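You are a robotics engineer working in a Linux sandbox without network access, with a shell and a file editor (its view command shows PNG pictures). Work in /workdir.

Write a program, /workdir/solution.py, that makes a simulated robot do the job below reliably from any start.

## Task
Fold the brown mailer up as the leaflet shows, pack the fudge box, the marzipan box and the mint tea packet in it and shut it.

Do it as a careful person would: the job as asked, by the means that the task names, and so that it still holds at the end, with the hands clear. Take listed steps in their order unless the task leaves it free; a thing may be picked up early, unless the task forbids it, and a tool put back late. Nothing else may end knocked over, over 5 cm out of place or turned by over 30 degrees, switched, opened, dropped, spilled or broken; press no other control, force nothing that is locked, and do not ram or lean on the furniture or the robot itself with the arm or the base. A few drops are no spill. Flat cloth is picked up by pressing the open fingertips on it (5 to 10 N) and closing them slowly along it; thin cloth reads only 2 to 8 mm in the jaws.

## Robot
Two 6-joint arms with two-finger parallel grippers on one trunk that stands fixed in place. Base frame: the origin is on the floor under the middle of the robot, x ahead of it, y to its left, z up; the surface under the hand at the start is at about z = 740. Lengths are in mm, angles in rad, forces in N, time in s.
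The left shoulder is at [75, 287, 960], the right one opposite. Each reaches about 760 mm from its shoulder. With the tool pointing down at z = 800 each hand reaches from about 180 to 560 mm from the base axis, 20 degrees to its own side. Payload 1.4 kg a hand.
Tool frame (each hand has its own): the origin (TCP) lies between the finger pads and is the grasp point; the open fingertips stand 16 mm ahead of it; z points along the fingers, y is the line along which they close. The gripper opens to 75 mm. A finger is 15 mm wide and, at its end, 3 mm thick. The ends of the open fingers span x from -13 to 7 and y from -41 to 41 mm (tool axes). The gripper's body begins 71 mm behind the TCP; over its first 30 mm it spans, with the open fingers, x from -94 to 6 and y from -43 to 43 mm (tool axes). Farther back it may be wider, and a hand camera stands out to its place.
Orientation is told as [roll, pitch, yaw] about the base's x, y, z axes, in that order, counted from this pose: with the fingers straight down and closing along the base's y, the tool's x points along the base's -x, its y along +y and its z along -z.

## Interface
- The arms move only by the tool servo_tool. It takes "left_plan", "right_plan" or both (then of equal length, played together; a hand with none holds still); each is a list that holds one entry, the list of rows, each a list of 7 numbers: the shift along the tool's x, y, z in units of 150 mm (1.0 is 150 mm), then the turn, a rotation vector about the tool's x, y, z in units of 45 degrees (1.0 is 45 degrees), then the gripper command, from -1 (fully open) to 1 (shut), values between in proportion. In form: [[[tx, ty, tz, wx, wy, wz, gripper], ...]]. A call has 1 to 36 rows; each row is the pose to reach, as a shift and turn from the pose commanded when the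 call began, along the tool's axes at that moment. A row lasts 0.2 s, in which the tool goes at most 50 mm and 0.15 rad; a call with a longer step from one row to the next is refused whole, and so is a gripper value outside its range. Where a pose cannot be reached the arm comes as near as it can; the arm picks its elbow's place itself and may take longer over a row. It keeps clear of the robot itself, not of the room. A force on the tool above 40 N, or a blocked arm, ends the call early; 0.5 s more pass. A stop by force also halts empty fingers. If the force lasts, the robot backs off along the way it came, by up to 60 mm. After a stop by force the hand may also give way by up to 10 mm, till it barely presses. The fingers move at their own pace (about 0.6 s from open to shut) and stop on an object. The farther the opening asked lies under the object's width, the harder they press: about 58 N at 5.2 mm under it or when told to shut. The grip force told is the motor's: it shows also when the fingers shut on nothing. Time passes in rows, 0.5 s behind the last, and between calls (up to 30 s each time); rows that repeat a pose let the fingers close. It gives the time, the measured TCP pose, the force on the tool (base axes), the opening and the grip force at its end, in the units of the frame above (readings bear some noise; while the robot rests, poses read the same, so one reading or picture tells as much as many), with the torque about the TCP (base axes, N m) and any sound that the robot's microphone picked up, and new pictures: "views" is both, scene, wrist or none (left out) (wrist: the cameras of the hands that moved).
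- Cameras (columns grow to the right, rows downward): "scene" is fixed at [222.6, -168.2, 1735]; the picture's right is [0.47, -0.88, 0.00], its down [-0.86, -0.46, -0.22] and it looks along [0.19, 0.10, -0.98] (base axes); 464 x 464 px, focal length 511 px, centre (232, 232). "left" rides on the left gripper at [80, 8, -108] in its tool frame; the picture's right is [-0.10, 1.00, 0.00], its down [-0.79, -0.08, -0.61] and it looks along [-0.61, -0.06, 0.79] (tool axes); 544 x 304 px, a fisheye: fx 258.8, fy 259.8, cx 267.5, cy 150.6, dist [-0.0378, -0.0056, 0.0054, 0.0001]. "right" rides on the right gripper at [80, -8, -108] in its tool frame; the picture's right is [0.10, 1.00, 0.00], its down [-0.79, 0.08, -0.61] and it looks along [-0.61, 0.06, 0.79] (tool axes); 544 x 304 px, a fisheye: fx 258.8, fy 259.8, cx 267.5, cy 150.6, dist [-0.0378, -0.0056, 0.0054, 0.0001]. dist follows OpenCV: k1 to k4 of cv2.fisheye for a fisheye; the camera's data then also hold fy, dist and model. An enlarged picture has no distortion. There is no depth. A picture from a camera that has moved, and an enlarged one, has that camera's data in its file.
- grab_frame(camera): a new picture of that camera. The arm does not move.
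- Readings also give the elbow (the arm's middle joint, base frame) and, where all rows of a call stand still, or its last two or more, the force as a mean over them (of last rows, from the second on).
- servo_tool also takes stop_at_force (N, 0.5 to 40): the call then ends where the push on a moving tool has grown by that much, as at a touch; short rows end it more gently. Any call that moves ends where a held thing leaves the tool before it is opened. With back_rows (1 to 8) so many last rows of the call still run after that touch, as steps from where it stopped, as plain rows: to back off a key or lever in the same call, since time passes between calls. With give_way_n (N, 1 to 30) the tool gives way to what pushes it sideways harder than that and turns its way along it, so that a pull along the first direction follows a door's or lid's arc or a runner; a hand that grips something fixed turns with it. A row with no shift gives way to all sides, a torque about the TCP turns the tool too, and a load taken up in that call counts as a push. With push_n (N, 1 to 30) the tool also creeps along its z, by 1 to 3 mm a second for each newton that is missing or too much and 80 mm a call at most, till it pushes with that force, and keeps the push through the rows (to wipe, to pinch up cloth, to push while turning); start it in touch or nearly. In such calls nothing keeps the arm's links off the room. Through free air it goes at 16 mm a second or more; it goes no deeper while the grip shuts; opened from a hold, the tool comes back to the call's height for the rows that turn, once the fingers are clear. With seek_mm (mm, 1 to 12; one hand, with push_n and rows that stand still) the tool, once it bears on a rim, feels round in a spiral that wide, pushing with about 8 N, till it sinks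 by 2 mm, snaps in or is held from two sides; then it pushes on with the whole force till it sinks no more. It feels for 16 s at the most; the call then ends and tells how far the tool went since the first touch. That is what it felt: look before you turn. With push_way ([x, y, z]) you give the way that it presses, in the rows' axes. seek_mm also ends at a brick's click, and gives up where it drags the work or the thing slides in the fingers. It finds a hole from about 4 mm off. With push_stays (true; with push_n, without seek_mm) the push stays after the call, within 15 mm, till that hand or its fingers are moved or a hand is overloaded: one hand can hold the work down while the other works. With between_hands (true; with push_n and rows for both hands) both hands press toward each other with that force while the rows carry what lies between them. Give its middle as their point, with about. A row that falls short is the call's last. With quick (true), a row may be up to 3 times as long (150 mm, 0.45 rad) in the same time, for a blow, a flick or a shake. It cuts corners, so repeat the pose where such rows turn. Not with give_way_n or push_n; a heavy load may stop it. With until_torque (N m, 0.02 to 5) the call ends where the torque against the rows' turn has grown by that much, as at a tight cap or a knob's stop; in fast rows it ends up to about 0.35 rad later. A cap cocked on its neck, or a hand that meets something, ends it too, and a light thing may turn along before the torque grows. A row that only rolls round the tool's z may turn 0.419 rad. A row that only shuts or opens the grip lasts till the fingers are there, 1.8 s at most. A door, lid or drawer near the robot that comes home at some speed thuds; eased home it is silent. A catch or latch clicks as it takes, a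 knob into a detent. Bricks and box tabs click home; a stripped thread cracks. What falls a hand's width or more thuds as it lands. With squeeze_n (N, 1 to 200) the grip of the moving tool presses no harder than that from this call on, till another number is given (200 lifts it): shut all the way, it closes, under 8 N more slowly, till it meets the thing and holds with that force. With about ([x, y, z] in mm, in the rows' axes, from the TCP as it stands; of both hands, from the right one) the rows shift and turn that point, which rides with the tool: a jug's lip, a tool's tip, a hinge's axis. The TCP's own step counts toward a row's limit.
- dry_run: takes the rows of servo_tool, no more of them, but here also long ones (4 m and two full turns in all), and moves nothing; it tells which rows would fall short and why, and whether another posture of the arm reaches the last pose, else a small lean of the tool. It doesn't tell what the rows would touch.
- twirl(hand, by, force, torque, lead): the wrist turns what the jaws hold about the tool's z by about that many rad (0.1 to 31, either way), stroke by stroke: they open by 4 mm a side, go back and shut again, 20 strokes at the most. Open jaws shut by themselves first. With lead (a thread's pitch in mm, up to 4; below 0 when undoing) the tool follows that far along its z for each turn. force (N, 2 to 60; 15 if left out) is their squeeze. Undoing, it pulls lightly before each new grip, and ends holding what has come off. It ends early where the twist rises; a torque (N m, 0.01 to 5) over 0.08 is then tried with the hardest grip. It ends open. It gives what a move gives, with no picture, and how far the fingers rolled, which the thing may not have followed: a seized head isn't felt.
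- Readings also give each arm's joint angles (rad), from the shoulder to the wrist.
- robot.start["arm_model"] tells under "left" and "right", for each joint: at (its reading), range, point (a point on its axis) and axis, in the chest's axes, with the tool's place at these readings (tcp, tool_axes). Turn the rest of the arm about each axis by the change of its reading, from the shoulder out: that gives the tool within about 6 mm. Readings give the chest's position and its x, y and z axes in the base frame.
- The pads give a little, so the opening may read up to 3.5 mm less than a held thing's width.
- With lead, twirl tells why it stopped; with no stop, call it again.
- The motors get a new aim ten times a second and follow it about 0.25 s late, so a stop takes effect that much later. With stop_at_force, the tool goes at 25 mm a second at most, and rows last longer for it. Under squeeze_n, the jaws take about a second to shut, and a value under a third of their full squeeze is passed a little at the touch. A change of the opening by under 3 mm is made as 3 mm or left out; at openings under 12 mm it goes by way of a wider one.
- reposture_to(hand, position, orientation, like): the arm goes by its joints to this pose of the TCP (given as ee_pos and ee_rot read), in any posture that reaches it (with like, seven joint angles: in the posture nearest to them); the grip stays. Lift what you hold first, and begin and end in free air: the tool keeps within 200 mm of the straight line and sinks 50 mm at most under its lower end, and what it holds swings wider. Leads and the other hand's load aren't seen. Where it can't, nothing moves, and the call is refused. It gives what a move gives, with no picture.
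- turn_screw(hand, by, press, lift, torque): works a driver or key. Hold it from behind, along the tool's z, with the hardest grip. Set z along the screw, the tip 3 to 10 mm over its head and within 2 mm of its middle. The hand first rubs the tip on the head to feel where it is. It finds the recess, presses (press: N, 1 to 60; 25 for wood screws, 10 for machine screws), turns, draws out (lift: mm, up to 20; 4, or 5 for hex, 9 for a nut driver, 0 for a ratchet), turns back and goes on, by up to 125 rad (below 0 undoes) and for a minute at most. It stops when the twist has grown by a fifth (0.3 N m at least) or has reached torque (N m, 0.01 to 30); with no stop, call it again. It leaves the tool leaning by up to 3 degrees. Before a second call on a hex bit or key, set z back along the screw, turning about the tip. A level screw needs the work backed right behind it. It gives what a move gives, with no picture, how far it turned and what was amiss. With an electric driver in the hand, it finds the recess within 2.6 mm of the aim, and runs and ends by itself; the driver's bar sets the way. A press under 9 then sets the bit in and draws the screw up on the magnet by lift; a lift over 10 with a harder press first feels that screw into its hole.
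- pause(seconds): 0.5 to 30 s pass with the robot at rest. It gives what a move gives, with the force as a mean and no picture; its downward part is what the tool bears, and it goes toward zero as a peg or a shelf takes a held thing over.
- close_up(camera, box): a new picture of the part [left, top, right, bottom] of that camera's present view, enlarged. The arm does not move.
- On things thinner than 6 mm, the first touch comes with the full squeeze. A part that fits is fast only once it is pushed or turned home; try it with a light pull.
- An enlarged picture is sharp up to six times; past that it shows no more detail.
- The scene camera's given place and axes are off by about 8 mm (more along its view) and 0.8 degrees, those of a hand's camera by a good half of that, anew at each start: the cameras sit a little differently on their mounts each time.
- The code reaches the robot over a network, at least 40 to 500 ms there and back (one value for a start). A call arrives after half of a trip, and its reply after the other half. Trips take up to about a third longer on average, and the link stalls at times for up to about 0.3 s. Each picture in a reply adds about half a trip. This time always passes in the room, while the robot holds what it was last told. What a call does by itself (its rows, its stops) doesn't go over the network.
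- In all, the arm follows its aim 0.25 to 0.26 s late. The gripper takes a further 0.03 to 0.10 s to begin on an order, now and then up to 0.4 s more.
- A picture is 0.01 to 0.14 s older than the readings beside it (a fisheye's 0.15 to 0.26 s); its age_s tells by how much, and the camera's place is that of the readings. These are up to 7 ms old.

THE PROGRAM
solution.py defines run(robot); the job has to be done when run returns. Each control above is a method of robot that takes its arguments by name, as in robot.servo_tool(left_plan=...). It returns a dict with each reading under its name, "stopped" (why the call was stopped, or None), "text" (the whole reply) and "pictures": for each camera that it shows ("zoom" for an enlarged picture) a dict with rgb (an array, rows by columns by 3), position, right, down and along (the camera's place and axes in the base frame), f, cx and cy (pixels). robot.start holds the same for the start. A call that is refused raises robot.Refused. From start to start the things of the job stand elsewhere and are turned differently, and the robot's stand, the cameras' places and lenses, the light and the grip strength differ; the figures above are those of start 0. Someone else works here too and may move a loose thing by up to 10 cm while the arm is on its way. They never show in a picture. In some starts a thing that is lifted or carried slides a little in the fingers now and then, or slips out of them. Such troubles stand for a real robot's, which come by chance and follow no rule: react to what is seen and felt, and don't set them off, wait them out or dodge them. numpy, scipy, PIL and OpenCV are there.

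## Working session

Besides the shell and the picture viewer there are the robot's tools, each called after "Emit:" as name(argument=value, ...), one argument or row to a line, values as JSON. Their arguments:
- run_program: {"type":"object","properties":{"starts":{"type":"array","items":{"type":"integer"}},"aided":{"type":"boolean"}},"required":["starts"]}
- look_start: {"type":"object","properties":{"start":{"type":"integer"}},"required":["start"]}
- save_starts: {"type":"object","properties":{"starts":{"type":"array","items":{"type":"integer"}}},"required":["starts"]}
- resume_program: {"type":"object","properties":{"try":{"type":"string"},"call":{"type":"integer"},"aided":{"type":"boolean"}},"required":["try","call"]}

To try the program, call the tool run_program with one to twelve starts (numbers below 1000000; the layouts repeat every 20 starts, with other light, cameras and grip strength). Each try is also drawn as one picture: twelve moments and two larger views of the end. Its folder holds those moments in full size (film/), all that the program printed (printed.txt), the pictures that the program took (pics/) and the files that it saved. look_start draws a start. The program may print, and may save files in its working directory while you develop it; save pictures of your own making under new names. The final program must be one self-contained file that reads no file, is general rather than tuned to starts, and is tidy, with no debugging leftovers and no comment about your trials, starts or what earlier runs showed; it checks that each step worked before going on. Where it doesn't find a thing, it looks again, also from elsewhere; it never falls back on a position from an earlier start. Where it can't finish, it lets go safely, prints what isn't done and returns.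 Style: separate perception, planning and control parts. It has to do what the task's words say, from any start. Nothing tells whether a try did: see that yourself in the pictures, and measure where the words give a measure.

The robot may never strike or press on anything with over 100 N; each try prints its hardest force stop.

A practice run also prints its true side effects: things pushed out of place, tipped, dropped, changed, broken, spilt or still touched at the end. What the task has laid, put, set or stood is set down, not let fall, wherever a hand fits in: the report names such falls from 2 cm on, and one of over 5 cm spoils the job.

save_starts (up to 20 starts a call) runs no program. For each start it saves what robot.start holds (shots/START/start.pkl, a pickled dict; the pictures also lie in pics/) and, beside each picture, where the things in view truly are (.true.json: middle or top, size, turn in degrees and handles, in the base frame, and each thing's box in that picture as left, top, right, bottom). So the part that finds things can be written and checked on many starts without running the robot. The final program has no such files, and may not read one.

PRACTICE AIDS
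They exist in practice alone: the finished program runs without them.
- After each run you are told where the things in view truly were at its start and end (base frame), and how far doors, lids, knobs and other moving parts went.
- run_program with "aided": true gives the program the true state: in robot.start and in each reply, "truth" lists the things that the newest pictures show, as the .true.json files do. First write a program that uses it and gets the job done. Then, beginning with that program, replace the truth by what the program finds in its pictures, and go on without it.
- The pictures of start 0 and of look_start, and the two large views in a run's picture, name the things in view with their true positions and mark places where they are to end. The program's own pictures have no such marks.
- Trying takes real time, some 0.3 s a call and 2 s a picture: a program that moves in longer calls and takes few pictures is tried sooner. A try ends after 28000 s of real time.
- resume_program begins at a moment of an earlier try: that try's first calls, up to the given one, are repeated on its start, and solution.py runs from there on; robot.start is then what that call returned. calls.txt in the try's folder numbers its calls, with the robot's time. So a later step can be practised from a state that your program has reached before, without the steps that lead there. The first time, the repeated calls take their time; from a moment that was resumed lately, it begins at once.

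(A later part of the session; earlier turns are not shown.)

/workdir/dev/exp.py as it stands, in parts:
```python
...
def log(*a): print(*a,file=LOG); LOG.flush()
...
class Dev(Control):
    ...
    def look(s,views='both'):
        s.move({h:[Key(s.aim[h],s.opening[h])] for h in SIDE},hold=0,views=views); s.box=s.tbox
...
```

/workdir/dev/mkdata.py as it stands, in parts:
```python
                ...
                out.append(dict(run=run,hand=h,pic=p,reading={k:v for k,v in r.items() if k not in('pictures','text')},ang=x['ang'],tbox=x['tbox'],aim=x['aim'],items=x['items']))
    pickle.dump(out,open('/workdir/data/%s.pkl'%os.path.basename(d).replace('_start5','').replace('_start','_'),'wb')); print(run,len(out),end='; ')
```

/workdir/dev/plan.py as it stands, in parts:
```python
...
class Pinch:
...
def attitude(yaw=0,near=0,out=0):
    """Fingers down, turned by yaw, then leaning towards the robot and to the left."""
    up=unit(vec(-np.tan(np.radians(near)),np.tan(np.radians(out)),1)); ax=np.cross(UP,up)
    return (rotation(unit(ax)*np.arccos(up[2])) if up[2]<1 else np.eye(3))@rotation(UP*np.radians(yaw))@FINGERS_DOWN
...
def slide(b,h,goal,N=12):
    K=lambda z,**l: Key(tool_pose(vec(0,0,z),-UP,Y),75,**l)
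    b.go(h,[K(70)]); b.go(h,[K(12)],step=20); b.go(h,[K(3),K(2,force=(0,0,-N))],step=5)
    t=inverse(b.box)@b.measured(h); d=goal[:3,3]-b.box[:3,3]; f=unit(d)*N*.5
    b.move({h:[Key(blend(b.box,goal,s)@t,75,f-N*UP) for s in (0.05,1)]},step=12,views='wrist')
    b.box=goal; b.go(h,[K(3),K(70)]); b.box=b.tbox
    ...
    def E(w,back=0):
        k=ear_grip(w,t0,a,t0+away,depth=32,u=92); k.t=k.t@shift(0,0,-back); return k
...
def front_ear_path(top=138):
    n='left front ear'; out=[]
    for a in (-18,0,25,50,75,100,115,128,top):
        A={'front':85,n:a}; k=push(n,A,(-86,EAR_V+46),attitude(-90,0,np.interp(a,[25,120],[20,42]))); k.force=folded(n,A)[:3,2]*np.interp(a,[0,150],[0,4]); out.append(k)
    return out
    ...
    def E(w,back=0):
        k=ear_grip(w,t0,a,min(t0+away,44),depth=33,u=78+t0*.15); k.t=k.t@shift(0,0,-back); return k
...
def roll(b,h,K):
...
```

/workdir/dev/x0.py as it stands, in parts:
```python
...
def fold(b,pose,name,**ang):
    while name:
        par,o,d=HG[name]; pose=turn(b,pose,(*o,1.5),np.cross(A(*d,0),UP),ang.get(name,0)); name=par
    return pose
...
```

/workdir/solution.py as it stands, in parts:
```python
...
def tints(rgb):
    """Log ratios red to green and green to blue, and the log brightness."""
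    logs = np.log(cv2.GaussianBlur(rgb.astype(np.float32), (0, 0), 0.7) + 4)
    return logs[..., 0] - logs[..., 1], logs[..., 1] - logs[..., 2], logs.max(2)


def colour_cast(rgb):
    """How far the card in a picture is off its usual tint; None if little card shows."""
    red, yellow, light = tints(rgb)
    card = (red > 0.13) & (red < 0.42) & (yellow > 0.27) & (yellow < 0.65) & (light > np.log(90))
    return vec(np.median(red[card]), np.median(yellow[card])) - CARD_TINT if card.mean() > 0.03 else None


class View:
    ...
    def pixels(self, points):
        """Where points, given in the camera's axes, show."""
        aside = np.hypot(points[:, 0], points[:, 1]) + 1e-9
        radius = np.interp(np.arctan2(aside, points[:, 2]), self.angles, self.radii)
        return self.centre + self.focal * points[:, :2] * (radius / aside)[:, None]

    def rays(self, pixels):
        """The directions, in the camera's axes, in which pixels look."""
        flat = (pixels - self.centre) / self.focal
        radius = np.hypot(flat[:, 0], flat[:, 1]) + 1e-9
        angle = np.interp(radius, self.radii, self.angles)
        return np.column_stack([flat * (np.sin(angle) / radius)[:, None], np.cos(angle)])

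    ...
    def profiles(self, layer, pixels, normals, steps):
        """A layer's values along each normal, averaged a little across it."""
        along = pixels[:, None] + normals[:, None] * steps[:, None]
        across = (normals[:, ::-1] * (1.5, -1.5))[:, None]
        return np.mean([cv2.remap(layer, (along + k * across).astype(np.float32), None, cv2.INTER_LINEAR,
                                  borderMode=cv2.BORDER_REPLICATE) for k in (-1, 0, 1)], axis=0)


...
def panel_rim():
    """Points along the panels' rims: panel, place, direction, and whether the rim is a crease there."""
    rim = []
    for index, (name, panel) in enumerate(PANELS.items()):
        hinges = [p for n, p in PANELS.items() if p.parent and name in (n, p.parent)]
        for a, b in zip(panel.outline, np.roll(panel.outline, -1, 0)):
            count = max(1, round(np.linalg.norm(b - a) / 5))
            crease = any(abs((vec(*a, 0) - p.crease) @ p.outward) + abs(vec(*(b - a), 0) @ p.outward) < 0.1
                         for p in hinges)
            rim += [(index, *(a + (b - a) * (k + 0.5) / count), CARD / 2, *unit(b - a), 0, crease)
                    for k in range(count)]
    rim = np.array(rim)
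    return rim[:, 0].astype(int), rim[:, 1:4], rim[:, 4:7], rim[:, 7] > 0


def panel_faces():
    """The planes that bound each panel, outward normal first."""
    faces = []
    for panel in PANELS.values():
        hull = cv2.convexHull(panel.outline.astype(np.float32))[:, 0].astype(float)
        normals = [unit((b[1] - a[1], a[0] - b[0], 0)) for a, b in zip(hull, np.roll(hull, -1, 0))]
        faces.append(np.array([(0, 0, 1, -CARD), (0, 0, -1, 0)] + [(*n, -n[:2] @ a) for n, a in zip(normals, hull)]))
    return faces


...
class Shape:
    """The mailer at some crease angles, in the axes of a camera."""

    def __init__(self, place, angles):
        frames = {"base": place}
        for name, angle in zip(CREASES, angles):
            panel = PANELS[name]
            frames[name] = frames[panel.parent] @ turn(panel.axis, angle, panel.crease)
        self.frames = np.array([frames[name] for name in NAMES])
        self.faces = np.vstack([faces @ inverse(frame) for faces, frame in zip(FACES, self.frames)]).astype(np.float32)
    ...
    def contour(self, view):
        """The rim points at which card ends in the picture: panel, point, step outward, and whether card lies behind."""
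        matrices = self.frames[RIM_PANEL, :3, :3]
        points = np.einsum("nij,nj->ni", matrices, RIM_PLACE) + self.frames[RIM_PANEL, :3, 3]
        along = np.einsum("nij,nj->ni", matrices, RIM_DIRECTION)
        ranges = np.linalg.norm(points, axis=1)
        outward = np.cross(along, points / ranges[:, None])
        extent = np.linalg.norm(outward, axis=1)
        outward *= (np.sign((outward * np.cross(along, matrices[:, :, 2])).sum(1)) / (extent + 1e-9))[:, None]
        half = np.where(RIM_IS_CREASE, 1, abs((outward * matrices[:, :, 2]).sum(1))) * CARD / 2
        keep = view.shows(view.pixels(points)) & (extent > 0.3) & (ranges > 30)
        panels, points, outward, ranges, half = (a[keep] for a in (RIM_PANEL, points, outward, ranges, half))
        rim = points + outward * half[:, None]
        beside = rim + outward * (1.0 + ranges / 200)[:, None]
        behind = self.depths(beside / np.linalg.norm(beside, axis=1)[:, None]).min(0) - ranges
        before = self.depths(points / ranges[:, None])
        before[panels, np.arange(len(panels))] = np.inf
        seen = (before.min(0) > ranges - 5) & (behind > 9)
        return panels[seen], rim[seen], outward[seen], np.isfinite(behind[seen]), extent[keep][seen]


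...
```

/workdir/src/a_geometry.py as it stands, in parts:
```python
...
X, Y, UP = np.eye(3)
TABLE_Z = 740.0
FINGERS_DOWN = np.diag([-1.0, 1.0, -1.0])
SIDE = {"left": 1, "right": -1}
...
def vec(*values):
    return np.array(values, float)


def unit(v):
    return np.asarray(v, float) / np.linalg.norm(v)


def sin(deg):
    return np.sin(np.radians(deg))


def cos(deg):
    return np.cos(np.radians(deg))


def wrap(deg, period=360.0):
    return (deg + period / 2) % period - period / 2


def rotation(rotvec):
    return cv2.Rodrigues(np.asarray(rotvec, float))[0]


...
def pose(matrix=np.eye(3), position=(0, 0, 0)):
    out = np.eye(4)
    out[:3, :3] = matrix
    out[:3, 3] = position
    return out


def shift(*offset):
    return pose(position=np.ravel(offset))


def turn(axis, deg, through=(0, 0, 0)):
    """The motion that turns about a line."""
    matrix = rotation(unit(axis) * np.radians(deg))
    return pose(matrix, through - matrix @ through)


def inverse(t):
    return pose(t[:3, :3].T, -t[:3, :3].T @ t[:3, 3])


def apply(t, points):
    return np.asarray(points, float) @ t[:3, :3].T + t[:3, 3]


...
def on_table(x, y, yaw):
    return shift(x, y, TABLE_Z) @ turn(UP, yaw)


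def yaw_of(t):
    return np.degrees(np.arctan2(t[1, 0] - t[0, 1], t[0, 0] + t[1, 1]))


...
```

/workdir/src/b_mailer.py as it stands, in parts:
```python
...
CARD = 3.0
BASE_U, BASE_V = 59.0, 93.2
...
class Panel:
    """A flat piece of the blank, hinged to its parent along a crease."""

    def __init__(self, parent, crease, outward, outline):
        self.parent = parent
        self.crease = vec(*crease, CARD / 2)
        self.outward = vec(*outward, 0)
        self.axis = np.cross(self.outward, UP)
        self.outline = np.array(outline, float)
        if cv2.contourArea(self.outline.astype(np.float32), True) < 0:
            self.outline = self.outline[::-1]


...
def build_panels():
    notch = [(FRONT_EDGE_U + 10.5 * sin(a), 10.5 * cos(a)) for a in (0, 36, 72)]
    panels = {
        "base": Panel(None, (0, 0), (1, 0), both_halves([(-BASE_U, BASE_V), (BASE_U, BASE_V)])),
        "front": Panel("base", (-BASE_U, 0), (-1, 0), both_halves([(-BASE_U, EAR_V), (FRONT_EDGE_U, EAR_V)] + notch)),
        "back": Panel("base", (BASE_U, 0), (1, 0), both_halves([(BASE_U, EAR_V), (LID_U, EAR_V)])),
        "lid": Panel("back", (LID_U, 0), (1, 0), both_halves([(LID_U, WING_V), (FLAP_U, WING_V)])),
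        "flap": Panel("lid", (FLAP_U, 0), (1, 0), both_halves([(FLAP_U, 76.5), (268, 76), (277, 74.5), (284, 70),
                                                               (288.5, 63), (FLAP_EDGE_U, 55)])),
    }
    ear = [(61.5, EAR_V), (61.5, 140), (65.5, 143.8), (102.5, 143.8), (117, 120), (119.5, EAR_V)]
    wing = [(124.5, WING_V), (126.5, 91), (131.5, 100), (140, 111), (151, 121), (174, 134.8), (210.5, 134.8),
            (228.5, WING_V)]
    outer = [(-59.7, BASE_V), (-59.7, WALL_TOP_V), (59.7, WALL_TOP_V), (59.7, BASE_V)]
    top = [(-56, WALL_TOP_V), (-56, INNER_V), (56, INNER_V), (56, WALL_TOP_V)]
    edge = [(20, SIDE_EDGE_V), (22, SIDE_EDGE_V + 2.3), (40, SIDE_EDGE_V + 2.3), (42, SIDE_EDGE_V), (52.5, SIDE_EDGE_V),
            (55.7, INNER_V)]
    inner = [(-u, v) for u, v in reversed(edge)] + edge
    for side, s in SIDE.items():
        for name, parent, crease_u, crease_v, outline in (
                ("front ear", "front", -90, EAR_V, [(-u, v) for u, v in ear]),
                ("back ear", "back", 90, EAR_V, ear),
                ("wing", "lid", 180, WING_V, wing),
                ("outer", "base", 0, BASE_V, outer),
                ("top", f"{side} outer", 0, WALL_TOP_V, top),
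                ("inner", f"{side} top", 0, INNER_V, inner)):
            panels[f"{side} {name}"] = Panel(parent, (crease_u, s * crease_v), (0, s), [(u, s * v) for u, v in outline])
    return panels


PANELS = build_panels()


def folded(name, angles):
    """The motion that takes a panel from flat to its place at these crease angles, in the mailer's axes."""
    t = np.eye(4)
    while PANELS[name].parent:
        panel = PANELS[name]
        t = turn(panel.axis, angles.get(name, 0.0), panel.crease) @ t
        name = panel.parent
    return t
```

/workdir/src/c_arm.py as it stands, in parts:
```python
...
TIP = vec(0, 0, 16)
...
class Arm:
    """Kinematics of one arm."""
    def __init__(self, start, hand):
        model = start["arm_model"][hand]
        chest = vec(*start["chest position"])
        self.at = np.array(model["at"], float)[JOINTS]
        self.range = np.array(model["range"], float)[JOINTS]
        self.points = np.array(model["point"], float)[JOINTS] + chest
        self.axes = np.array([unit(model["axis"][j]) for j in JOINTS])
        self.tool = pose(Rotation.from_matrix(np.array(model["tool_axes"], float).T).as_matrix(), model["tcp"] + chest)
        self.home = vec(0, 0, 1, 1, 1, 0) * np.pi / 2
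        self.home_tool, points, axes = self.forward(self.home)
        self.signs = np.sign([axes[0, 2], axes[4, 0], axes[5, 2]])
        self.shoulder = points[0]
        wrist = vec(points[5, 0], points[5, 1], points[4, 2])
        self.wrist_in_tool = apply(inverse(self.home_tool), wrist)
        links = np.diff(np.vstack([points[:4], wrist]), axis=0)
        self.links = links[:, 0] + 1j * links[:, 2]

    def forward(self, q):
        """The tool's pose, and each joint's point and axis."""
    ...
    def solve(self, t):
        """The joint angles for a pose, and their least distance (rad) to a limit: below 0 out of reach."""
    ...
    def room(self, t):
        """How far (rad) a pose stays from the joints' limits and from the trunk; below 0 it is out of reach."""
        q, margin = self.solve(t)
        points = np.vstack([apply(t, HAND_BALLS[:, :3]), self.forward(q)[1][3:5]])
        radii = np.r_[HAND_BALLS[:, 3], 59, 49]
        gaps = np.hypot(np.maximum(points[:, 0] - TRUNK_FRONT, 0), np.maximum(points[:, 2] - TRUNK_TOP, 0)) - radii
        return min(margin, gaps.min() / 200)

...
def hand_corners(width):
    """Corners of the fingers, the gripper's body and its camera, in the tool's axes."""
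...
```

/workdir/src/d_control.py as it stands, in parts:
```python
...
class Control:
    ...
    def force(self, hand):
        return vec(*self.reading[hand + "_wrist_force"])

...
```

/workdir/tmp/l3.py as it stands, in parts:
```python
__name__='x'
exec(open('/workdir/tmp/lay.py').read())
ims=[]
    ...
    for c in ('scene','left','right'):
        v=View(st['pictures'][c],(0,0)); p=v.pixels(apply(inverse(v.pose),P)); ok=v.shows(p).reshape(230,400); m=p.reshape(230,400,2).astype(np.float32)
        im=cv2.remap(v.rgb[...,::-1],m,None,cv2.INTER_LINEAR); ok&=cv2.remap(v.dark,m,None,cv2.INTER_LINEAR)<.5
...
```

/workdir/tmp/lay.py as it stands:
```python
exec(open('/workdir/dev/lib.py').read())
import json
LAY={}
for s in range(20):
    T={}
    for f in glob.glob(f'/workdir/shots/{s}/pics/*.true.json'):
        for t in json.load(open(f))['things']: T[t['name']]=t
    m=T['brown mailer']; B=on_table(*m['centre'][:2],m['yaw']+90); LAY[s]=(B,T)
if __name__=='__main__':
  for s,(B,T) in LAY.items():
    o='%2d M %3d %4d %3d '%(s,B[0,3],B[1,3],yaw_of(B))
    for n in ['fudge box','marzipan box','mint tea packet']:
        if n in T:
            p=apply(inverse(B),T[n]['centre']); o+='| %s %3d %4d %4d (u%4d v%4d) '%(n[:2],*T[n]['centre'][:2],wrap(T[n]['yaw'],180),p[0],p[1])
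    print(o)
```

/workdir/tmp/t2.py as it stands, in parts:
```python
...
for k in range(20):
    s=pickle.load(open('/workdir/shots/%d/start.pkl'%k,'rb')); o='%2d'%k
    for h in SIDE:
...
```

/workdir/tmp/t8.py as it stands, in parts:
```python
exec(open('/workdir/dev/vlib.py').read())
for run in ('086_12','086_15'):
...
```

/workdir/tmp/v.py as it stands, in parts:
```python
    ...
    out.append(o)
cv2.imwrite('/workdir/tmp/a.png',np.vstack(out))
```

```bash
cd /workdir
python3 - <<'P'
import re
s=open('src/b_mailer.py').read()
s=s.replace('"base": Panel(None, (0, 0), (1, 0),','"base": Panel(None, (BASE_U, 0), (-1, 0),')
s=s.replace('''"""A flat piece of the blank, hinged to its parent along a crease."""''','''"""A flat piece of the blank, hinged to its parent along a crease. The base tips about its back edge."""''')
s=s.replace('''    while PANELS[name].parent:
        panel''','''    while name:
        panel''')
s=s.replace('''PANELS = build_panels()
''','''PANELS = build_panels()
NAMES = list(PANELS)
ITEMS = {"fudge box": vec(82, 42, 18), "marzipan box": vec(78, 36, 18), "mint tea packet": vec(74, 44, 18)}
''')
open('src/b_mailer.py','w').write(s)
P
cat > src/e_vision.py <<'P'


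# ---------------------------------------------------------------- perception: pictures

CARD_TINT = vec(0.24, 0.37)
GRIPPER_IN_PICTURE = np.s_[280:300, 200:340]
COARSE = 4


def ramp(values, zero, one):
    return np.clip((values - zero) / (one - zero), 0, 1)


def tints(rgb):
    """Log ratios red to green and green to blue, and the log brightness."""
    logs = np.log(cv2.GaussianBlur(rgb.astype(np.float32), (0, 0), 0.7) + 4)
    return logs[..., 0] - logs[..., 1], logs[..., 1] - logs[..., 2], logs.max(2)


def colour_cast(rgb):
    """How far the card in a picture is off its usual tint; None if little card shows."""
    red, yellow, light = tints(rgb)
    card = (red > 0.13) & (red < 0.42) & (yellow > 0.27) & (yellow < 0.65) & (light > np.log(90))
    return vec(np.median(red[card]), np.median(yellow[card])) - CARD_TINT if card.mean() > 0.03 else None


class View:
    """A hand's picture, its camera, and how much each pixel looks like card, like a hand or like an item."""

    def __init__(self, picture, cast):
        axes = np.column_stack([picture["right"], picture["down"], picture["along"]])
        self.pose = pose(Rotation.from_matrix(axes).as_matrix(), picture["position"])
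        self.focal, self.centre = vec(picture["f"], picture["fy"]), vec(picture["cx"], picture["cy"])
        self.angles = np.linspace(0, 1.45, 300)
        self.radii = self.angles * np.polyval([*picture["dist"][::-1], 1], self.angles ** 2)
        self.rgb = picture["rgb"]
        red, yellow, self.light = tints(self.rgb)
        self.red, self.yellow = red, yellow = red - float(cast[0]), yellow - float(cast[1])
        brown, off_brown = 0.53 * red + 0.85 * yellow, 0.85 * red - 0.53 * yellow
        over_hand = self.light - float(np.median(self.light[GRIPPER_IN_PICTURE]))
        self.card = ramp(brown - 0.14 * ramp(over_hand, 0.7, 0.2), 0.27, 0.38) * ramp(abs(off_brown + 0.01), 0.17, 0.08)
        self.items = {"fudge box": ramp(yellow, 0.7, 0.9) * ramp(off_brown, -0.12, -0.22) * ramp(red, -0.1, 0),
                      "marzipan box": ramp(red, 0.35, 0.55) * ramp(off_brown, 0.17, 0.3),
                      "mint tea packet": ramp(0.7 * yellow - 0.7 * red, 0.42, 0.58) * ramp(red, -0.15, -0.27)}
        coloured = np.maximum.reduce(list(self.items.values()))
        self.dark = ramp(over_hand + 0.35 * ramp(off_brown, -0.08, -0.16), 0.85, 0.65) * (1 - np.maximum(self.card, coloured))
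        self.cover = np.maximum(self.dark, coloured)
        self.size = vec(*self.light.shape[::-1])
        self.evidence = cv2.resize(self.card - np.clip(1 - self.card - self.cover, 0, 1), None, fx=1 / COARSE,
                                   fy=1 / COARSE, interpolation=cv2.INTER_AREA)

    def pixels(self, points):
        """Where points, given in the camera's axes, show."""
        aside = np.hypot(points[:, 0], points[:, 1]) + 1e-9
        radius = np.interp(np.arctan2(aside, points[:, 2]), self.angles, self.radii)
        return self.centre + self.focal * points[:, :2] * (radius / aside)[:, None]

    def rays(self, pixels):
        """The directions, in the camera's axes, in which pixels look."""
        flat = (pixels - self.centre) / self.focal
        radius = np.hypot(flat[:, 0], flat[:, 1]) + 1e-9
        angle = np.interp(radius, self.radii, self.angles)
        return np.column_stack([flat * (np.sin(angle) / radius)[:, None], np.cos(angle)])

    def shows(self, pixels):
        in_circle = np.hypot(*((pixels - self.centre) / self.focal).T) < 1.02
        return in_circle & (pixels > 2).all(1) & (pixels < self.size - 3).all(1)

    def profiles(self, layer, pixels, normals, steps):
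        """A layer's values along each normal, averaged a little across it."""
        along = pixels[:, None] + normals[:, None] * steps[:, None]
        sideways = (normals[:, ::-1] * (1.5, -1.5))[:, None]
        return np.mean([cv2.remap(layer, (along + k * sideways).astype(np.float32), None, cv2.INTER_LINEAR,
                                  borderMode=cv2.BORDER_REPLICATE) for k in (-1, 0, 1)], axis=0)

    def card_within(self, polygons):
        """How much more card than ground shows within polygons, given in the camera's axes."""
        mask = np.zeros(self.evidence.shape, np.uint8)
        corners = ((self.pixels(np.vstack(polygons)) + 0.5) / COARSE - 0.5) * 16
        for polygon in np.split(corners.astype(np.int32), np.cumsum([len(p) for p in polygons])[:-1]):
            cv2.fillPoly(mask, [polygon], 1, shift=4)
        return float((mask * self.evidence).sum())


# ---------------------------------------------------------------- perception: fitting outlines to pictures

def twist(x, about=(0, 0, 0)):
    """The motion of a shift x[:3] and a turn x[3:] about a point."""
    matrix = rotation(np.radians(x[3:6]))
    return pose(matrix, x[:3] + about - matrix @ about)


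def rigid_slopes(points, outward, frame):
    """How far points go outward for each unit of a twist in a frame's own axes."""
    matrix = frame[:3, :3]
    return np.hstack([outward @ matrix, np.radians(np.cross(points - frame[:3, 3], outward) @ matrix)])


class Outline:
    """Points of a model's outline in a camera's axes, and how they go outward with each parameter."""

    def __init__(self, points, outward, slopes, lengths, before_itself=None):
        self.points, self.outward, self.slopes, self.lengths = points, outward, slopes, lengths
        self.before_itself = np.zeros(len(points), bool) if before_itself is None else before_itself


class Looks:
    """What tells a thing in a view: its own pixels, those that may hide it, and the layers that change at its edge."""

    def __init__(self, view, own, cover, layers):
        self.view, self.own, self.cover, self.layers = view, own, cover, layers

    def edges(self, pixels, normals, before_itself, spreads):
        """The likeliest offset of the edge along each normal, its clearness (0 to 1), and whether it is covered."""
        reach = int(min(45, 3 * spreads.max() + 3))
        steps = np.arange(-reach - 7.0, reach + 8)
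        own, cover, light = (self.view.profiles(layer, pixels, normals, steps)
                             for layer in (self.own, self.cover, self.view.light))

        def mean(values, first, last):
            return sum(values[:, 7 + k:8 + k + 2 * reach] for k in range(first, last + 1)) / (last + 1 - first)

        ground = np.clip(1 - own - cover, 0, 1)
        to_ground = (0.5 * (mean(ground, 1, 1) - mean(ground, -1, -1) + mean(ground, 1, 3) - mean(ground, -3, -1))
                     * ramp(mean(own, -7, -2), 0.15, 0.6))
        to_itself = (np.tanh(abs(mean(light, 1, 2) - mean(light, -2, -1)) / 0.25)
                     * ramp(mean(own, -7, -1), 0.3, 0.7) * ramp(mean(own, 2, 6), 0.5, 0.9))
        strength = np.where(before_itself[:, None], to_itself, to_ground)
        offsets = steps[7:-7]
        peaks = (strength >= np.roll(strength, 1, 1)) & (strength >= np.roll(strength, -1, 1))
        best = (peaks * strength / (1 + (offsets / (1.5 * spreads[:, None])) ** 2)).argmax(1)
        found = offsets[best] + ~before_itself * self.halfway(pixels + normals * offsets[best][:, None], normals)
        covered = np.maximum(mean(cover, -6, -3), mean(cover, 2, 5))[:, reach] > 0.5
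        return found, ramp(strength[np.arange(len(best)), best], 0.15, 0.6), covered

    def halfway(self, pixels, normals):
        """How far along each normal the colour is half way from the inner to the outer one."""
        colours = np.dstack([self.view.profiles(layer, pixels, normals, np.arange(-5.0, 6)) for layer in self.layers])
        inner = colours[:, :3].mean(1)
        change = colours[:, -3:].mean(1) - inner
        part = np.einsum("nkc,nc->nk", colours[:, 2:-2] - inner[:, None], change)
        return np.clip(3.5 - np.clip(part / ((change ** 2).sum(1)[:, None] + 1e-4), 0, 1).sum(1), -1.5, 1.5)

    def match(self, outline, prior):
        """Pairs an outline with edges. For each point: offset, spread, clearness, worth, whether seen, and slopes."""
        pixels = self.view.pixels(outline.points)
        normals = (self.view.pixels(outline.points + 0.1 * outline.outward) - pixels) * 10
        scale = np.linalg.norm(normals, axis=1)
        slopes = outline.slopes * scale[:, None]
        spreads = np.hypot(np.sqrt(((slopes @ prior) * slopes).sum(1)), 1 + 0.3 * scale)
        offsets, clear, covered = self.edges(pixels, normals / scale[:, None], outline.before_itself, spreads)
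        worth = np.minimum(1, scale * outline.lengths / 10) * np.where(outline.before_itself, 0.4, 1)
        return offsets, spreads, clear, worth, ~covered, slopes


class Fit:
    """The parameters that lay a model's outlines on the edges in pictures, near a Gaussian prior about zero."""

    def __init__(self, all_looks, model, prior, rounds=8):
        firmness = np.linalg.inv(prior)
        self.x, self.covariance, self.share, self.support, self.against = np.zeros(len(prior)), prior, 0.0, 0.0, 0.0
        for index in range(rounds):
            self.outlines = model(self.x)
            matches = [looks.match(outline, prior * 0.27 ** index)
                       for looks, outline in zip(all_looks, self.outlines) if len(outline.points)]
            if not matches:
                return
            offsets, spreads, clear, worth, seen, slopes = (np.concatenate(values) for values in zip(*matches))
            step = np.zeros(len(prior))
            for _ in range(3):
                weights = worth * clear / (1 + ((offsets - slopes @ step) / spreads) ** 2) ** 2 / (1.5 * spreads) ** 2
                normal = slopes.T * weights @ slopes + firmness
                step = np.linalg.solve(normal, slopes.T * weights @ offsets - firmness @ self.x)
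            self.x = self.x + step
        self.covariance = np.linalg.inv(normal)
        self.worth, self.agrees = worth * seen, (clear > 0.3) & (abs(offsets - slopes @ step) < 1.5 * spreads)
        self.support, self.against = self.worth @ self.agrees, self.worth @ ~self.agrees
        self.share = self.support / (self.support + self.against + 1)


def polyline(corners, spacing):
    """Points along a line through corners, and its direction at each."""
    points, directions = [], []
    for a, b in zip(corners, corners[1:]):
        count = max(1, round(np.linalg.norm(b - a) / spacing))
        points += [a + (b - a) * (k + 0.5) / count for k in range(count)]
        directions += [unit(b - a)] * count
    return np.array(points), np.array(directions)


def across(points, directions):
    """Unit vectors at right angles to lines and to the rays that see them, and how unshortened the lines show."""
    normals = np.cross(directions, points / np.linalg.norm(points, axis=1)[:, None])
    extent = np.linalg.norm(normals, axis=1) + 1e-9
    return normals / extent[:, None], extent


FINGER_OUTLINE = np.array([(6, 18.5, -36), (6, 14.8, -27), (6, 10.3, -17), (6, 6, -3), (6, 2.9, 16.3), (6, 0, 16.2),
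                           (-5.5, 0, 16), (-21.8, 0, -4.5), (-34, 0, -25)])


def find_mount(view, tool, width):
    """Where the camera truly sits in the tool's axes, told by the outline of the open fingers; None if unclear."""
    nominal = inverse(view.pose) @ tool
    sides = [(s, *polyline((FINGER_OUTLINE + width / 2 * Y) * (1, s, 1), 1.5)) for s in (1, -1)]
    places = np.vstack([points for _, points, _ in sides])
    directions = np.vstack([s * along for s, _, along in sides])

    def model(x):
        frame = nominal @ twist(x)
        points = apply(frame, places)
        outward, extent = across(points, directions @ frame[:3, :3].T)
        return [Outline(points, -outward, rigid_slopes(points, -outward, frame), 4 * extent)]

    fit = Fit([Looks(view, view.dark, 0 * view.dark, [view.light])], model, np.diag(vec(5, 5, 5, 0.4, 0.4, 0.4) ** 2), 9)
    return inverse(nominal @ twist(fit.x)) if fit.share > 0.92 else None


# ---------------------------------------------------------------- perception: how the mailer looks

def panel_rim():
    """Points along the panels' rims: panel, place, direction, and whether the rim is a crease there."""
    rim = []
    for index, (name, panel) in enumerate(PANELS.items()):
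        hinges = [p for n, p in PANELS.items() if p.parent and name in (n, p.parent)]
        corners = [vec(*corner, CARD / 2) for corner in (*panel.outline, panel.outline[0])]
        for point, direction in zip(*polyline(corners, 5)):
            crease = any(abs((point - p.crease) @ p.outward) + abs(direction @ p.outward) < 0.1 for p in hinges)
            rim.append((index, *point, *direction, crease))
    rim = np.array(rim)
    return rim[:, 0].astype(int), rim[:, 1:4], rim[:, 4:7], rim[:, 7] > 0


def panel_faces():
    """The planes that bound each panel, outward normal first."""
    faces = []
    for panel in PANELS.values():
        hull = cv2.convexHull(panel.outline.astype(np.float32))[:, 0].astype(float)
        normals = [unit((b[1] - a[1], a[0] - b[0], 0)) for a, b in zip(hull, np.roll(hull, -1, 0))]
        faces.append(np.array([(0, 0, 1, -CARD), (0, 0, -1, 0)] + [(*n, -n[:2] @ a) for n, a in zip(normals, hull)]))
    return faces


def lineage(name):
    return [name] + lineage(PANELS[name].parent) if name else []


RIM_PANEL, RIM_PLACE, RIM_DIRECTION, RIM_IS_CREASE = panel_rim()
FACES = panel_faces()
FIRST_FACE = np.cumsum([0] + [len(faces) for faces in FACES[:-1]])
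MOVED_BY = np.array([[crease in lineage(name) for crease in NAMES] for name in NAMES])


class Shape:
    """The mailer at some crease angles, in the axes of a camera."""

    def __init__(self, place, angles):
        self.place, frames = place, {None: place}
        for (name, panel), angle in zip(PANELS.items(), angles):
            frames[name] = frames[panel.parent] @ turn(panel.axis, angle, panel.crease)
        self.frames = np.array([frames[name] for name in NAMES])
        self.rim = np.einsum("nij,nj->ni", self.frames[RIM_PANEL, :3, :3], RIM_PLACE) + self.frames[RIM_PANEL, :3, 3]

    def polygons(self):
        return [self.rim[RIM_PANEL == index][::2] for index in range(len(NAMES))]

    def depths(self, points):
        """How far the ray towards each point goes to each panel; infinite where it misses."""
        faces = np.vstack([faces @ inverse(frame) for faces, frame in zip(FACES, self.frames)]).astype(np.float32)
        slope = faces[:, :3] @ (points.T / np.linalg.norm(points, axis=1)).astype(np.float32) + np.float32(1e-9)
        reach = -faces[:, 3:] / slope
        enter = np.maximum.reduceat(np.where(slope < 0, reach, 0), FIRST_FACE)
        leave = np.minimum.reduceat(np.where(slope > 0, reach, np.inf), FIRST_FACE)
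        return np.where(enter < leave, enter, np.inf)

    def outline(self, view):
        """Where card ends in the picture; the parameters are the place's twist and the crease angles."""
        matrices, ranges = self.frames[RIM_PANEL, :3, :3], np.linalg.norm(self.rim, axis=1)
        along = np.einsum("nij,nj->ni", matrices, RIM_DIRECTION)
        outward, extent = across(self.rim, along)
        outward *= np.sign((outward * np.cross(along, matrices[:, :, 2])).sum(1))[:, None]
        half = np.where(RIM_IS_CREASE, 1, abs((outward * matrices[:, :, 2]).sum(1))) * CARD / 2
        shown = np.flatnonzero(view.shows(view.pixels(self.rim)) & (extent > 0.3) & (ranges > 30))
        rim = self.rim + outward * half[:, None]
        beside = rim + outward * (1.0 + ranges / 200)[:, None]
        behind, before = np.split(self.depths(np.vstack([beside[shown], self.rim[shown]])) - np.tile(ranges[shown], 2), 2, 1)
        before[RIM_PANEL[shown], np.arange(len(shown))] = np.inf
        clear = (before.min(0) > -5) & (behind.min(0) > 9)
        rim, outward, panels, extent = (values[shown[clear]] for values in (rim, outward, RIM_PANEL, extent))
        pivots = np.array([apply(frame, panel.crease) for frame, panel in zip(self.frames, PANELS.values())])
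        axes = np.array([frame[:3, :3] @ panel.axis for frame, panel in zip(self.frames, PANELS.values())])
        swings = np.einsum("nkj,kj->nk", np.cross(rim[:, None] - pivots, outward[:, None]), axes)
        slopes = np.hstack([rigid_slopes(rim, outward, self.place), np.radians(swings) * MOVED_BY[panels]])
        return Outline(rim, outward, slopes, 5 * extent, np.isfinite(behind.min(0)[clear]))
P
cat > src/f_sight.py <<'P'


# ---------------------------------------------------------------- perception: the items

def block_outline(frame, size, view):
    """The outline of a block that stands on a frame's origin, in a camera's axes."""
    eye = inverse(frame)[:3, 3] - UP * size[2] / 2
    places, directions = [np.zeros((0, 3))], [np.zeros((0, 3))]
    for a, b, c in ((0, 1, 2), (1, 2, 0), (2, 0, 1)):
        for sign_a, sign_b in ((1, 1), (1, -1), (-1, 1), (-1, -1)):
            if (eye[a] * sign_a > size[a] / 2) != (eye[b] * sign_b > size[b] / 2):
                ends = np.zeros((2, 3))
                ends[:, a], ends[:, b], ends[:, c] = sign_a, sign_b, (-1, 1)
                points, along = polyline((ends + UP) * size / 2, 3)
                places.append(points)
                directions.append(along)
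    points = apply(frame, np.vstack(places))
    outward, extent = across(points, np.vstack(directions) @ frame[:3, :3].T)
    outward *= np.sign(((points - apply(frame, UP * size[2] / 2)) * outward).sum(1))[:, None]
    shown = view.shows(view.pixels(points))
    return Outline(points[shown], outward[shown], rigid_slopes(points, outward, frame)[shown], 6 * extent[shown])


def item_blobs(name, view, camera, floor):
    """Rough poses of the patches that have an item's colour and no more than about its size."""
    length, width, height = ITEMS[name]
    mask = cv2.morphologyEx((view.items[name] > 0.5).astype(np.uint8), cv2.MORPH_CLOSE, np.ones((5, 5), np.uint8))
    for contour in cv2.findContours(mask, cv2.RETR_EXTERNAL, cv2.CHAIN_APPROX_NONE)[0]:
        rays = view.rays(contour[:, 0].astype(float)) @ camera[:3, :3].T
        if len(rays) < 30 or rays[:, 2].max() > -0.25:
            continue
        spots = (camera[:3, 3] + rays * (floor + 0.6 * height - camera[2, 3]) / rays[:, 2:])[:, :2].astype(np.float32)
        centre, sides, yaw = cv2.minAreaRect(spots)
        if 0.3 * length * width < cv2.contourArea(spots) and max(sides) < length + 35 and min(sides) < width + 35:
            for quarter in (0, 90):
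                yield shift(*centre, floor) @ turn(UP, yaw + quarter)


def find_item(name, view, camera, floor=TABLE_Z):
    """The pose of an item in a view and how well it fits; None if it does not show clearly."""
    closed = cv2.morphologyEx(view.items[name], cv2.MORPH_CLOSE, np.ones((7, 7), np.uint8))
    looks = Looks(view, closed, view.dark * (1 - closed), [view.red, view.yellow])
    found = []
    for guess in item_blobs(name, view, camera, floor):
        place = inverse(camera) @ guess
        fit = Fit([looks], lambda x: [block_outline(place @ twist(x), ITEMS[name], view)],
                  np.diag(vec(8, 8, 1, 0.2, 0.2, 12) ** 2))
        if fit.share > 0.6 and np.diag(fit.covariance)[[0, 1, 5]].max() < 6:
            found.append((fit.share, guess @ twist(fit.x * (1, 1, 0, 0, 0, 1))))
    return max(found, key=lambda pair: pair[0], default=None)


# ---------------------------------------------------------------- perception: what is believed

ARM_DOUBT = vec(1.5, 1.5, 1.5, 2.2, 2.2, 2.5, 0.4, 0.4, 0.7, 0.5, 5, 8, 5)
ARM_SAG = vec(0, 0, 0, 0, 0, 0, 0, 0, 0.8, 1.4, 0, 0, 0)
PICTURE_DOUBT = vec(0.8, 0.8, 0.5, 0.25, 0.25, 0.25)
ARM_STATE = {"left": np.s_[0:13], "right": np.s_[13:26]}
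BOX_STATE, ANGLE_STATE = np.s_[26:32], np.s_[32:49]
STATES = 49


class ArmError:
    """How a hand truly lies off its reading: joint offsets, joints that sag under its weight, and a shift."""

    def __init__(self, arm, hand):
        self.arm, self.values = arm, ARM_SAG
        self.middle = self.joint_slopes(pose(FINGERS_DOWN, (360, 80 * SIDE[hand], 800)))[:3]

    def joint_slopes(self, t):
        """The tool's twist about its TCP for each joint parameter."""
        _, points, axes = self.arm.forward(self.arm.solve(t)[0])
        levers = np.cross(axes, apply(t, (-20, 0, -110)) - points) @ -UP / 100
        turns = np.hstack([np.eye(6), np.diag(levers)[:, 1:5]])
        return np.vstack([np.radians(np.cross(axes, t[:3, 3] - points)).T, axes.T]) @ turns

    def slopes(self, t):
        slopes = self.joint_slopes(t)
        slopes[:3] -= self.middle
        return np.hstack([slopes, np.eye(6, 3)])

    def true_pose(self, read):
        return twist(self.slopes(read) @ self.values, read[:3, 3]) @ read

    def read_pose(self, true):
        read = true
        for _ in range(2):
            read = read @ inverse(self.true_pose(read)) @ true
        return read


class Shot:
    """A hand's picture, with the pose that the hand read and its camera's place on it."""

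    def __init__(self, hand, view, read, mount, error):
        self.hand, self.view, self.read, self.mount = hand, view, read, mount
        self.slopes = error.slopes(read)
        self.looks = Looks(view, view.card, view.cover, [view.red, view.yellow])

    def camera(self, errors, noise=0.0):
        return twist(self.slopes @ errors[ARM_STATE[self.hand]] + noise, self.read[:3, 3]) @ self.read @ self.mount


class Belief:
    """The arms' errors, the mailer's place and its crease angles, with their covariance."""

    def __init__(self, errors, box, angles, covariance):
        self.errors, self.box, self.angles, self.covariance = errors, box, angles, covariance
        self.share = self.support = self.score = 0.0

    @staticmethod
    def at_start(box):
        doubts = np.r_[ARM_DOUBT, ARM_DOUBT, 1, 1, 0.3, 0.15, 0.15, 1, np.full(len(NAMES), 0.2)]
        return Belief(np.r_[ARM_SAG, ARM_SAG], box, dict.fromkeys(NAMES, 0.0), np.diag(doubts ** 2))

    def assuming(self, angles=(), doubt=8.0, box=None, slide=0.0):
        """The belief after a change: some creases at new angles, and the mailer moved, give or take a slide."""
        added = np.zeros(STATES)
        added[BOX_STATE] = vec(1, 1, 0, 0, 0, 0.4) * slide
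        added[ANGLE_STATE] = [doubt * (name in angles) for name in NAMES]
        return Belief(self.errors, self.box if box is None else box, {**self.angles, **dict(angles)},
                      self.covariance + np.diag(added ** 2))

    def doubt(self, crease):
        return np.sqrt(np.diag(self.covariance)[ANGLE_STATE][NAMES.index(crease)])

    def overlap(self, shots):
        """A function that tells, for a pose of the mailer, how well its silhouette covers the card in the pictures."""
        polygons = Shape(np.eye(4), [self.angles[name] for name in NAMES]).polygons()
        cameras = [(shot.view, inverse(shot.camera(self.errors))) for shot in shots]
        return lambda box: sum(view.card_within([apply(eye @ box, p) for p in polygons]) for view, eye in cameras)

    def searched(self, shots, step=48.0):
        """The belief with the mailer slid, in ever smaller steps, to where its silhouette fits best."""
        overlap = self.overlap(shots)
        best = overlap(self.box), self.box
        while step > 2:
            moves = [shift(s * step * way) for way in (X, Y) for s in (1, -1)] + [turn(UP, s * step / 3) for s in (1, -1)]
            tried = max(((overlap(best[1] @ move), best[1] @ move) for move in moves), key=lambda pair: pair[0])
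            best, step = (tried, step) if tried[0] > best[0] else (best, step / 2)
        return self.assuming(box=best[1], slide=8)

    def fitted(self, shots):
        """The belief refined by pictures; its share and score tell how well they agree with it."""
        angles = np.array([self.angles[name] for name in NAMES])
        noises = [np.s_[STATES + 6 * k:STATES + 6 * k + 6] for k in range(len(shots))]

        def outline(x, shot, noise):
            eye = inverse(shot.camera(self.errors + x[:BOX_STATE.start], x[noise]))
            found = Shape(eye @ self.box @ twist(x[BOX_STATE]), angles + x[ANGLE_STATE]).outline(shot.view)
            by_hand = -rigid_slopes(found.points, found.outward, eye @ shift(shot.read[:3, 3]))
            slopes = np.zeros((len(by_hand), len(x)))
            slopes[:, BOX_STATE.start:STATES], slopes[:, noise] = found.slopes, by_hand
            slopes[:, ARM_STATE[shot.hand]] = by_hand @ shot.slopes
            found.slopes = slopes
            return found

        prior = np.diag(np.r_[np.zeros(STATES), np.tile(PICTURE_DOUBT, len(shots)) ** 2])
        prior[:STATES, :STATES] = self.covariance
        fit = Fit([shot.looks for shot in shots], lambda x: [outline(x, *pair) for pair in zip(shots, noises)], prior)
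        after = Belief(self.errors + fit.x[:BOX_STATE.start], self.box @ twist(fit.x[BOX_STATE]),
                       dict(zip(NAMES, angles + fit.x[ANGLE_STATE])), fit.covariance[:STATES, :STATES])
        after.share, after.support, after.fit = fit.share, fit.support, fit
        after.score = fit.support - fit.against + after.overlap(shots)(after.box) / 8
        return after
P
cat > dev/vlib.py <<'P'
exec(open('/workdir/dev/lib.py').read())
import time
def load(run):
    D=pickle.load(open('/workdir/data/%s.pkl'%run,'rb'))
    for d in D: d['pic']['rgb']=cv2.imdecode(d['pic'].pop('png'),1)
    return D
def rpose(r,h): return pose(Rotation.from_euler('xyz',r[h+'_ee_rot']).as_matrix()@FINGERS_DOWN,r[h+'_ee_pos'])
def overlays(views,fit,text='',sc=1.5):
    out=[]; i=0
    for k,view in enumerate(views):
        im=cv2.resize(view.rgb[...,::-1],None,fx=sc,fy=sc,interpolation=cv2.INTER_CUBIC if sc>1 else cv2.INTER_AREA)
        if fit is not None and hasattr(fit,'agrees'):
            o=fit.outlines[k]; n=len(o.points)
            for p,w,a,oc in zip(view.pixels(o.points),fit.worth[i:i+n],fit.agrees[i:i+n],o.before_itself):
                col=(255,255,255) if w==0 else (0,0,255) if not a else (255,255,0) if oc else (255,0,0)
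                cv2.circle(im,tuple(int(v) for v in ((p+.5)*sc-.5)*16),14,col,-1,cv2.LINE_AA,4)
            i+=n
        cv2.putText(im,text,(3,14),0,.45,(0,255,255),1,cv2.LINE_AA); out.append(im)
    return out
def sheet(ims,cols=2,f='/workdir/tmp/a.png'):
    while len(ims)%cols: ims.append(ims[0]*0)
    cv2.imwrite(f,np.vstack([np.hstack(ims[i:i+cols]) for i in range(0,len(ims),cols)]))
def shot(k): return pickle.load(open('/workdir/shots/%d/start.pkl'%k,'rb'))
P
cat > tmp/t9.py <<'P'
__name__='x'
exec(open('/workdir/tmp/lay.py').read()); exec(open('/workdir/dev/vlib.py').read())
ims=[]
for k in range(20):
    s=shot(k); B,T=LAY[k]; E={h:ArmError(Arm(s,h),h) for h in SIDE}; S=[]; t0=time.time()
    for h in SIDE:
        c=colour_cast(s['pictures'][h]['rgb']); v=View(s['pictures'][h],vec(0,0) if c is None else c); m=find_mount(v,rpose(s,h),75)
        S.append(Shot(h,v,rpose(s,h),inverse(rpose(s,h))@v.pose if m is None else m,E[h]))
    b=max((Belief.at_start(on_table(340,25,a)).searched(S).assuming(slide=15).fitted(S) for a in (-30,0,30)),key=lambda b:b.score)
    o='%2d err %s %.1f share %.2f sup %d t%.1f |'%(k,(b.box[:2,3]-B[:2,3]).round(),yaw_of(b.box)-yaw_of(B),b.share,b.support,time.time()-t0)
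    for n in ITEMS:
        for sh in S:
            f=find_item(n,sh.view,sh.camera(b.errors))
            if f: o+=' %s%s %.2f %s %d'%(n[:2],sh.hand[0],f[0],(f[1][:2,3]-T[n]['centre'][:2]-(b.box[:2,3]-B[:2,3])).round(),wrap(yaw_of(f[1])-T[n]['yaw'],180))
    print(o.replace('. ',' ').replace('.]',']'))
P
python3 tmp/t9.py
```

```text
 0 err [-0 -2] 0.9 share 0.98 sup 119 t0.6 |
 1 err [2 5] 0.8 share 0.97 sup 137 t0.6 | mar 0.97 [5 0] 0
 2 err [0 2] -0.6 share 0.99 sup 134 t0.5 | mar 0.88 [-2  2] -2
 3 err [ 0 -2] -0.5 share 0.98 sup 145 t0.6 | mar 0.97 [-5  3] 0
 4 err [-2  4] -0.1 share 0.97 sup 118 t0.5 | ful 0.77 [ 3 -1] 0
 5 err [-3 -3] -0.3 share 0.98 sup 123 t0.6 | mar 0.88 [2 1] 0
 6 err [-2  2] 0.9 share 0.99 sup 146 t0.6 | mar 0.82 [ 7 -1] 0
 7 err [1 4] 0.2 share 0.98 sup 143 t0.6 | mar 0.94 [2 1] 0
 8 err [0 2] -0.4 share 0.98 sup 151 t0.6 | mar 0.82 [-2 -0] 0
 9 err [ 2 -6] -1.4 share 0.99 sup 143 t0.6 | mar 0.87 [-3  1] 0
10 err [-2  0] 0.1 share 0.99 sup 129 t0.5 |
11 err [3 0] -1.2 share 0.98 sup 128 t0.5 |
12 err [2 1] -0.3 share 0.98 sup 140 t0.5 | mar 0.77 [-1  0] 0 mir 0.80 [-0  0] -2
13 err [ 2 -1] -0.3 share 0.98 sup 134 t0.5 | mar 0.95 [-1  1] 0 mir 0.81 [-1 -1] 0
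14 err [ 1 -1] -0.8 share 0.98 sup 137 t0.6 |
15 err [ 4 -2] -0.3 share 0.98 sup 133 t0.5 | mal 0.93 [-1 -2] 0 mar 0.90 [-1 -1] 1
16 err [-0  1] -0.7 share 0.97 sup 125 t0.5 | ful 0.76 [ 2 -0] -1 mar 0.86 [-2  2] -1
17 err [ 0 -1] -1.0 share 0.96 sup 117 t0.6 | ful 0.93 [8 1] 0
18 err [1 2] 0.9 share 0.95 sup 104 t0.5 |
19 err [-1 -3] -0.7 share 0.98 sup 118 t0.6 | mar 0.84 [-5 -2] -2 mir 0.67 [-7 -0] 0
```

```bash
cd /workdir; cat > tmp/r3.py <<'P'
exec(open('/workdir/dev/vlib.py').read())
for k in front_ear_path(146): print(apply(k.t,TIP).round(1),k.force.round(1))
s=shot(5); v=View(s['pictures']['left'],vec(0,0)); M=inverse(rpose(s,'left'))@v.pose
base=(np.dstack([1-v.dark]*3)*200+20).astype(np.uint8)
def draw(t,A):
    im=base.copy(); sh=Shape(inverse(t@M),[A.get(n,0) for n in NAMES])
    for p in sh.polygons(): cv2.polylines(im,[v.pixels(p).astype(np.int32)],True,(0,0,255))
    for u in (0,150,300):
        for w in (200,300):
            p=v.pixels(apply(inverse(t@M),[(u,w,0)]))[0]; cv2.circle(im,tuple(p.astype(int).tolist()),4,(255,0,0),-1)
    return cv2.resize(im,None,fx=.7,fy=.7,interpolation=cv2.INTER_AREA)
T={'front':90,'back':90,'flap':54,**{s+' '+n:90 for s in SIDE for n in('front ear','back ear','outer','top','inner')}}
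ims=[]
for a,p in (((0,10,15),(20,210,180)),((-25,15,15),(0,190,190)),((-45,20,10),(-20,180,200))):
    t=pose(attitude(*a),p); print(a,apply(t,(80,0,-108)).round(),apply(t,hand_corners(75)).min(0).round(),[round(min(ARMS['left'].room(on_table(x,y,0)@t) for x in (320,370)),2) for y in(-120,0,120)])
    ims+=[draw(t,A) for A in ({},{'back':44,'front':82,'left back ear':87,'right back ear':87},T)]
sheet(ims,3)
P
python3 tmp/r3.py
```

```text
[-85.3 130.4  26.3] [0. 0. 0.]
[-71.3 135.8  27.5] [0. 0. 0.]
[-56.2 138.1  28.8] [ 0.6 -0.3  0.1]
[-35.7 130.7  30.6] [ 0.9 -1.   0.1]
[-20.2 113.3  32. ] [ 0.5 -1.9  0. ]
[-14.7  90.7  32.5] [-0.5 -2.6 -0. ]
[-16.6  77.4  32.3] [-1.3 -2.8 -0.1]
[-20.8  67.2  31.9] [-2.1 -2.7 -0.2]
[-30.4  55.3  31.1] [-3.2 -2.2 -0.3]
(0, 10, 15) [-77. 236. 269.] [-103.  166.  153.] [np.float64(0.67), np.float64(0.64), np.float64(0.53)]
(-25, 15, 15) [-96. 247. 264.] [-134.  113.  168.] [np.float64(0.65), np.float64(0.65), np.float64(0.63)]
(-45, 20, 10) [-108.  252.  272.] [-152.   81.  178.] [np.float64(0.6), np.float64(0.6), np.float64(0.6)]
```

View /workdir/tmp/a.png

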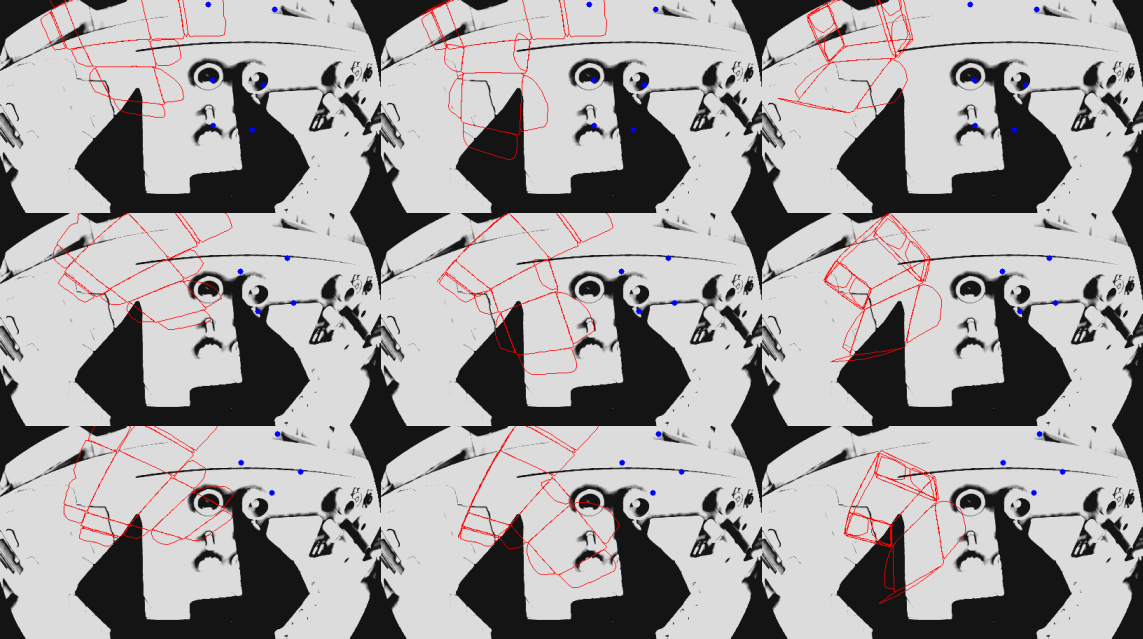

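```bash
cd /workdir; sed -i 's/^for a,p in .*/for a,p in (((0,0,15),(-40,215,190)),((-20,0,12),(-40,205,190)),((-35,3,8),(-50,200,190))):/; /^for k in front_ear/d' tmp/r3.py; python3 tmp/r3.py
```

```text
(0, 0, 15) [-120.  243.  294.] [-140.  170.  164.] [np.float64(0.52), np.float64(0.46), np.float64(0.35)]
(-20, 0, 12) [-115.  254.  290.] [-144.  129.  166.] [np.float64(0.47), np.float64(0.45), np.float64(0.37)]
(-35, 3, 8) [-121.  260.  287.] [-155.  104.  170.] [np.float64(0.48), np.float64(0.5), np.float64(0.44)]
```

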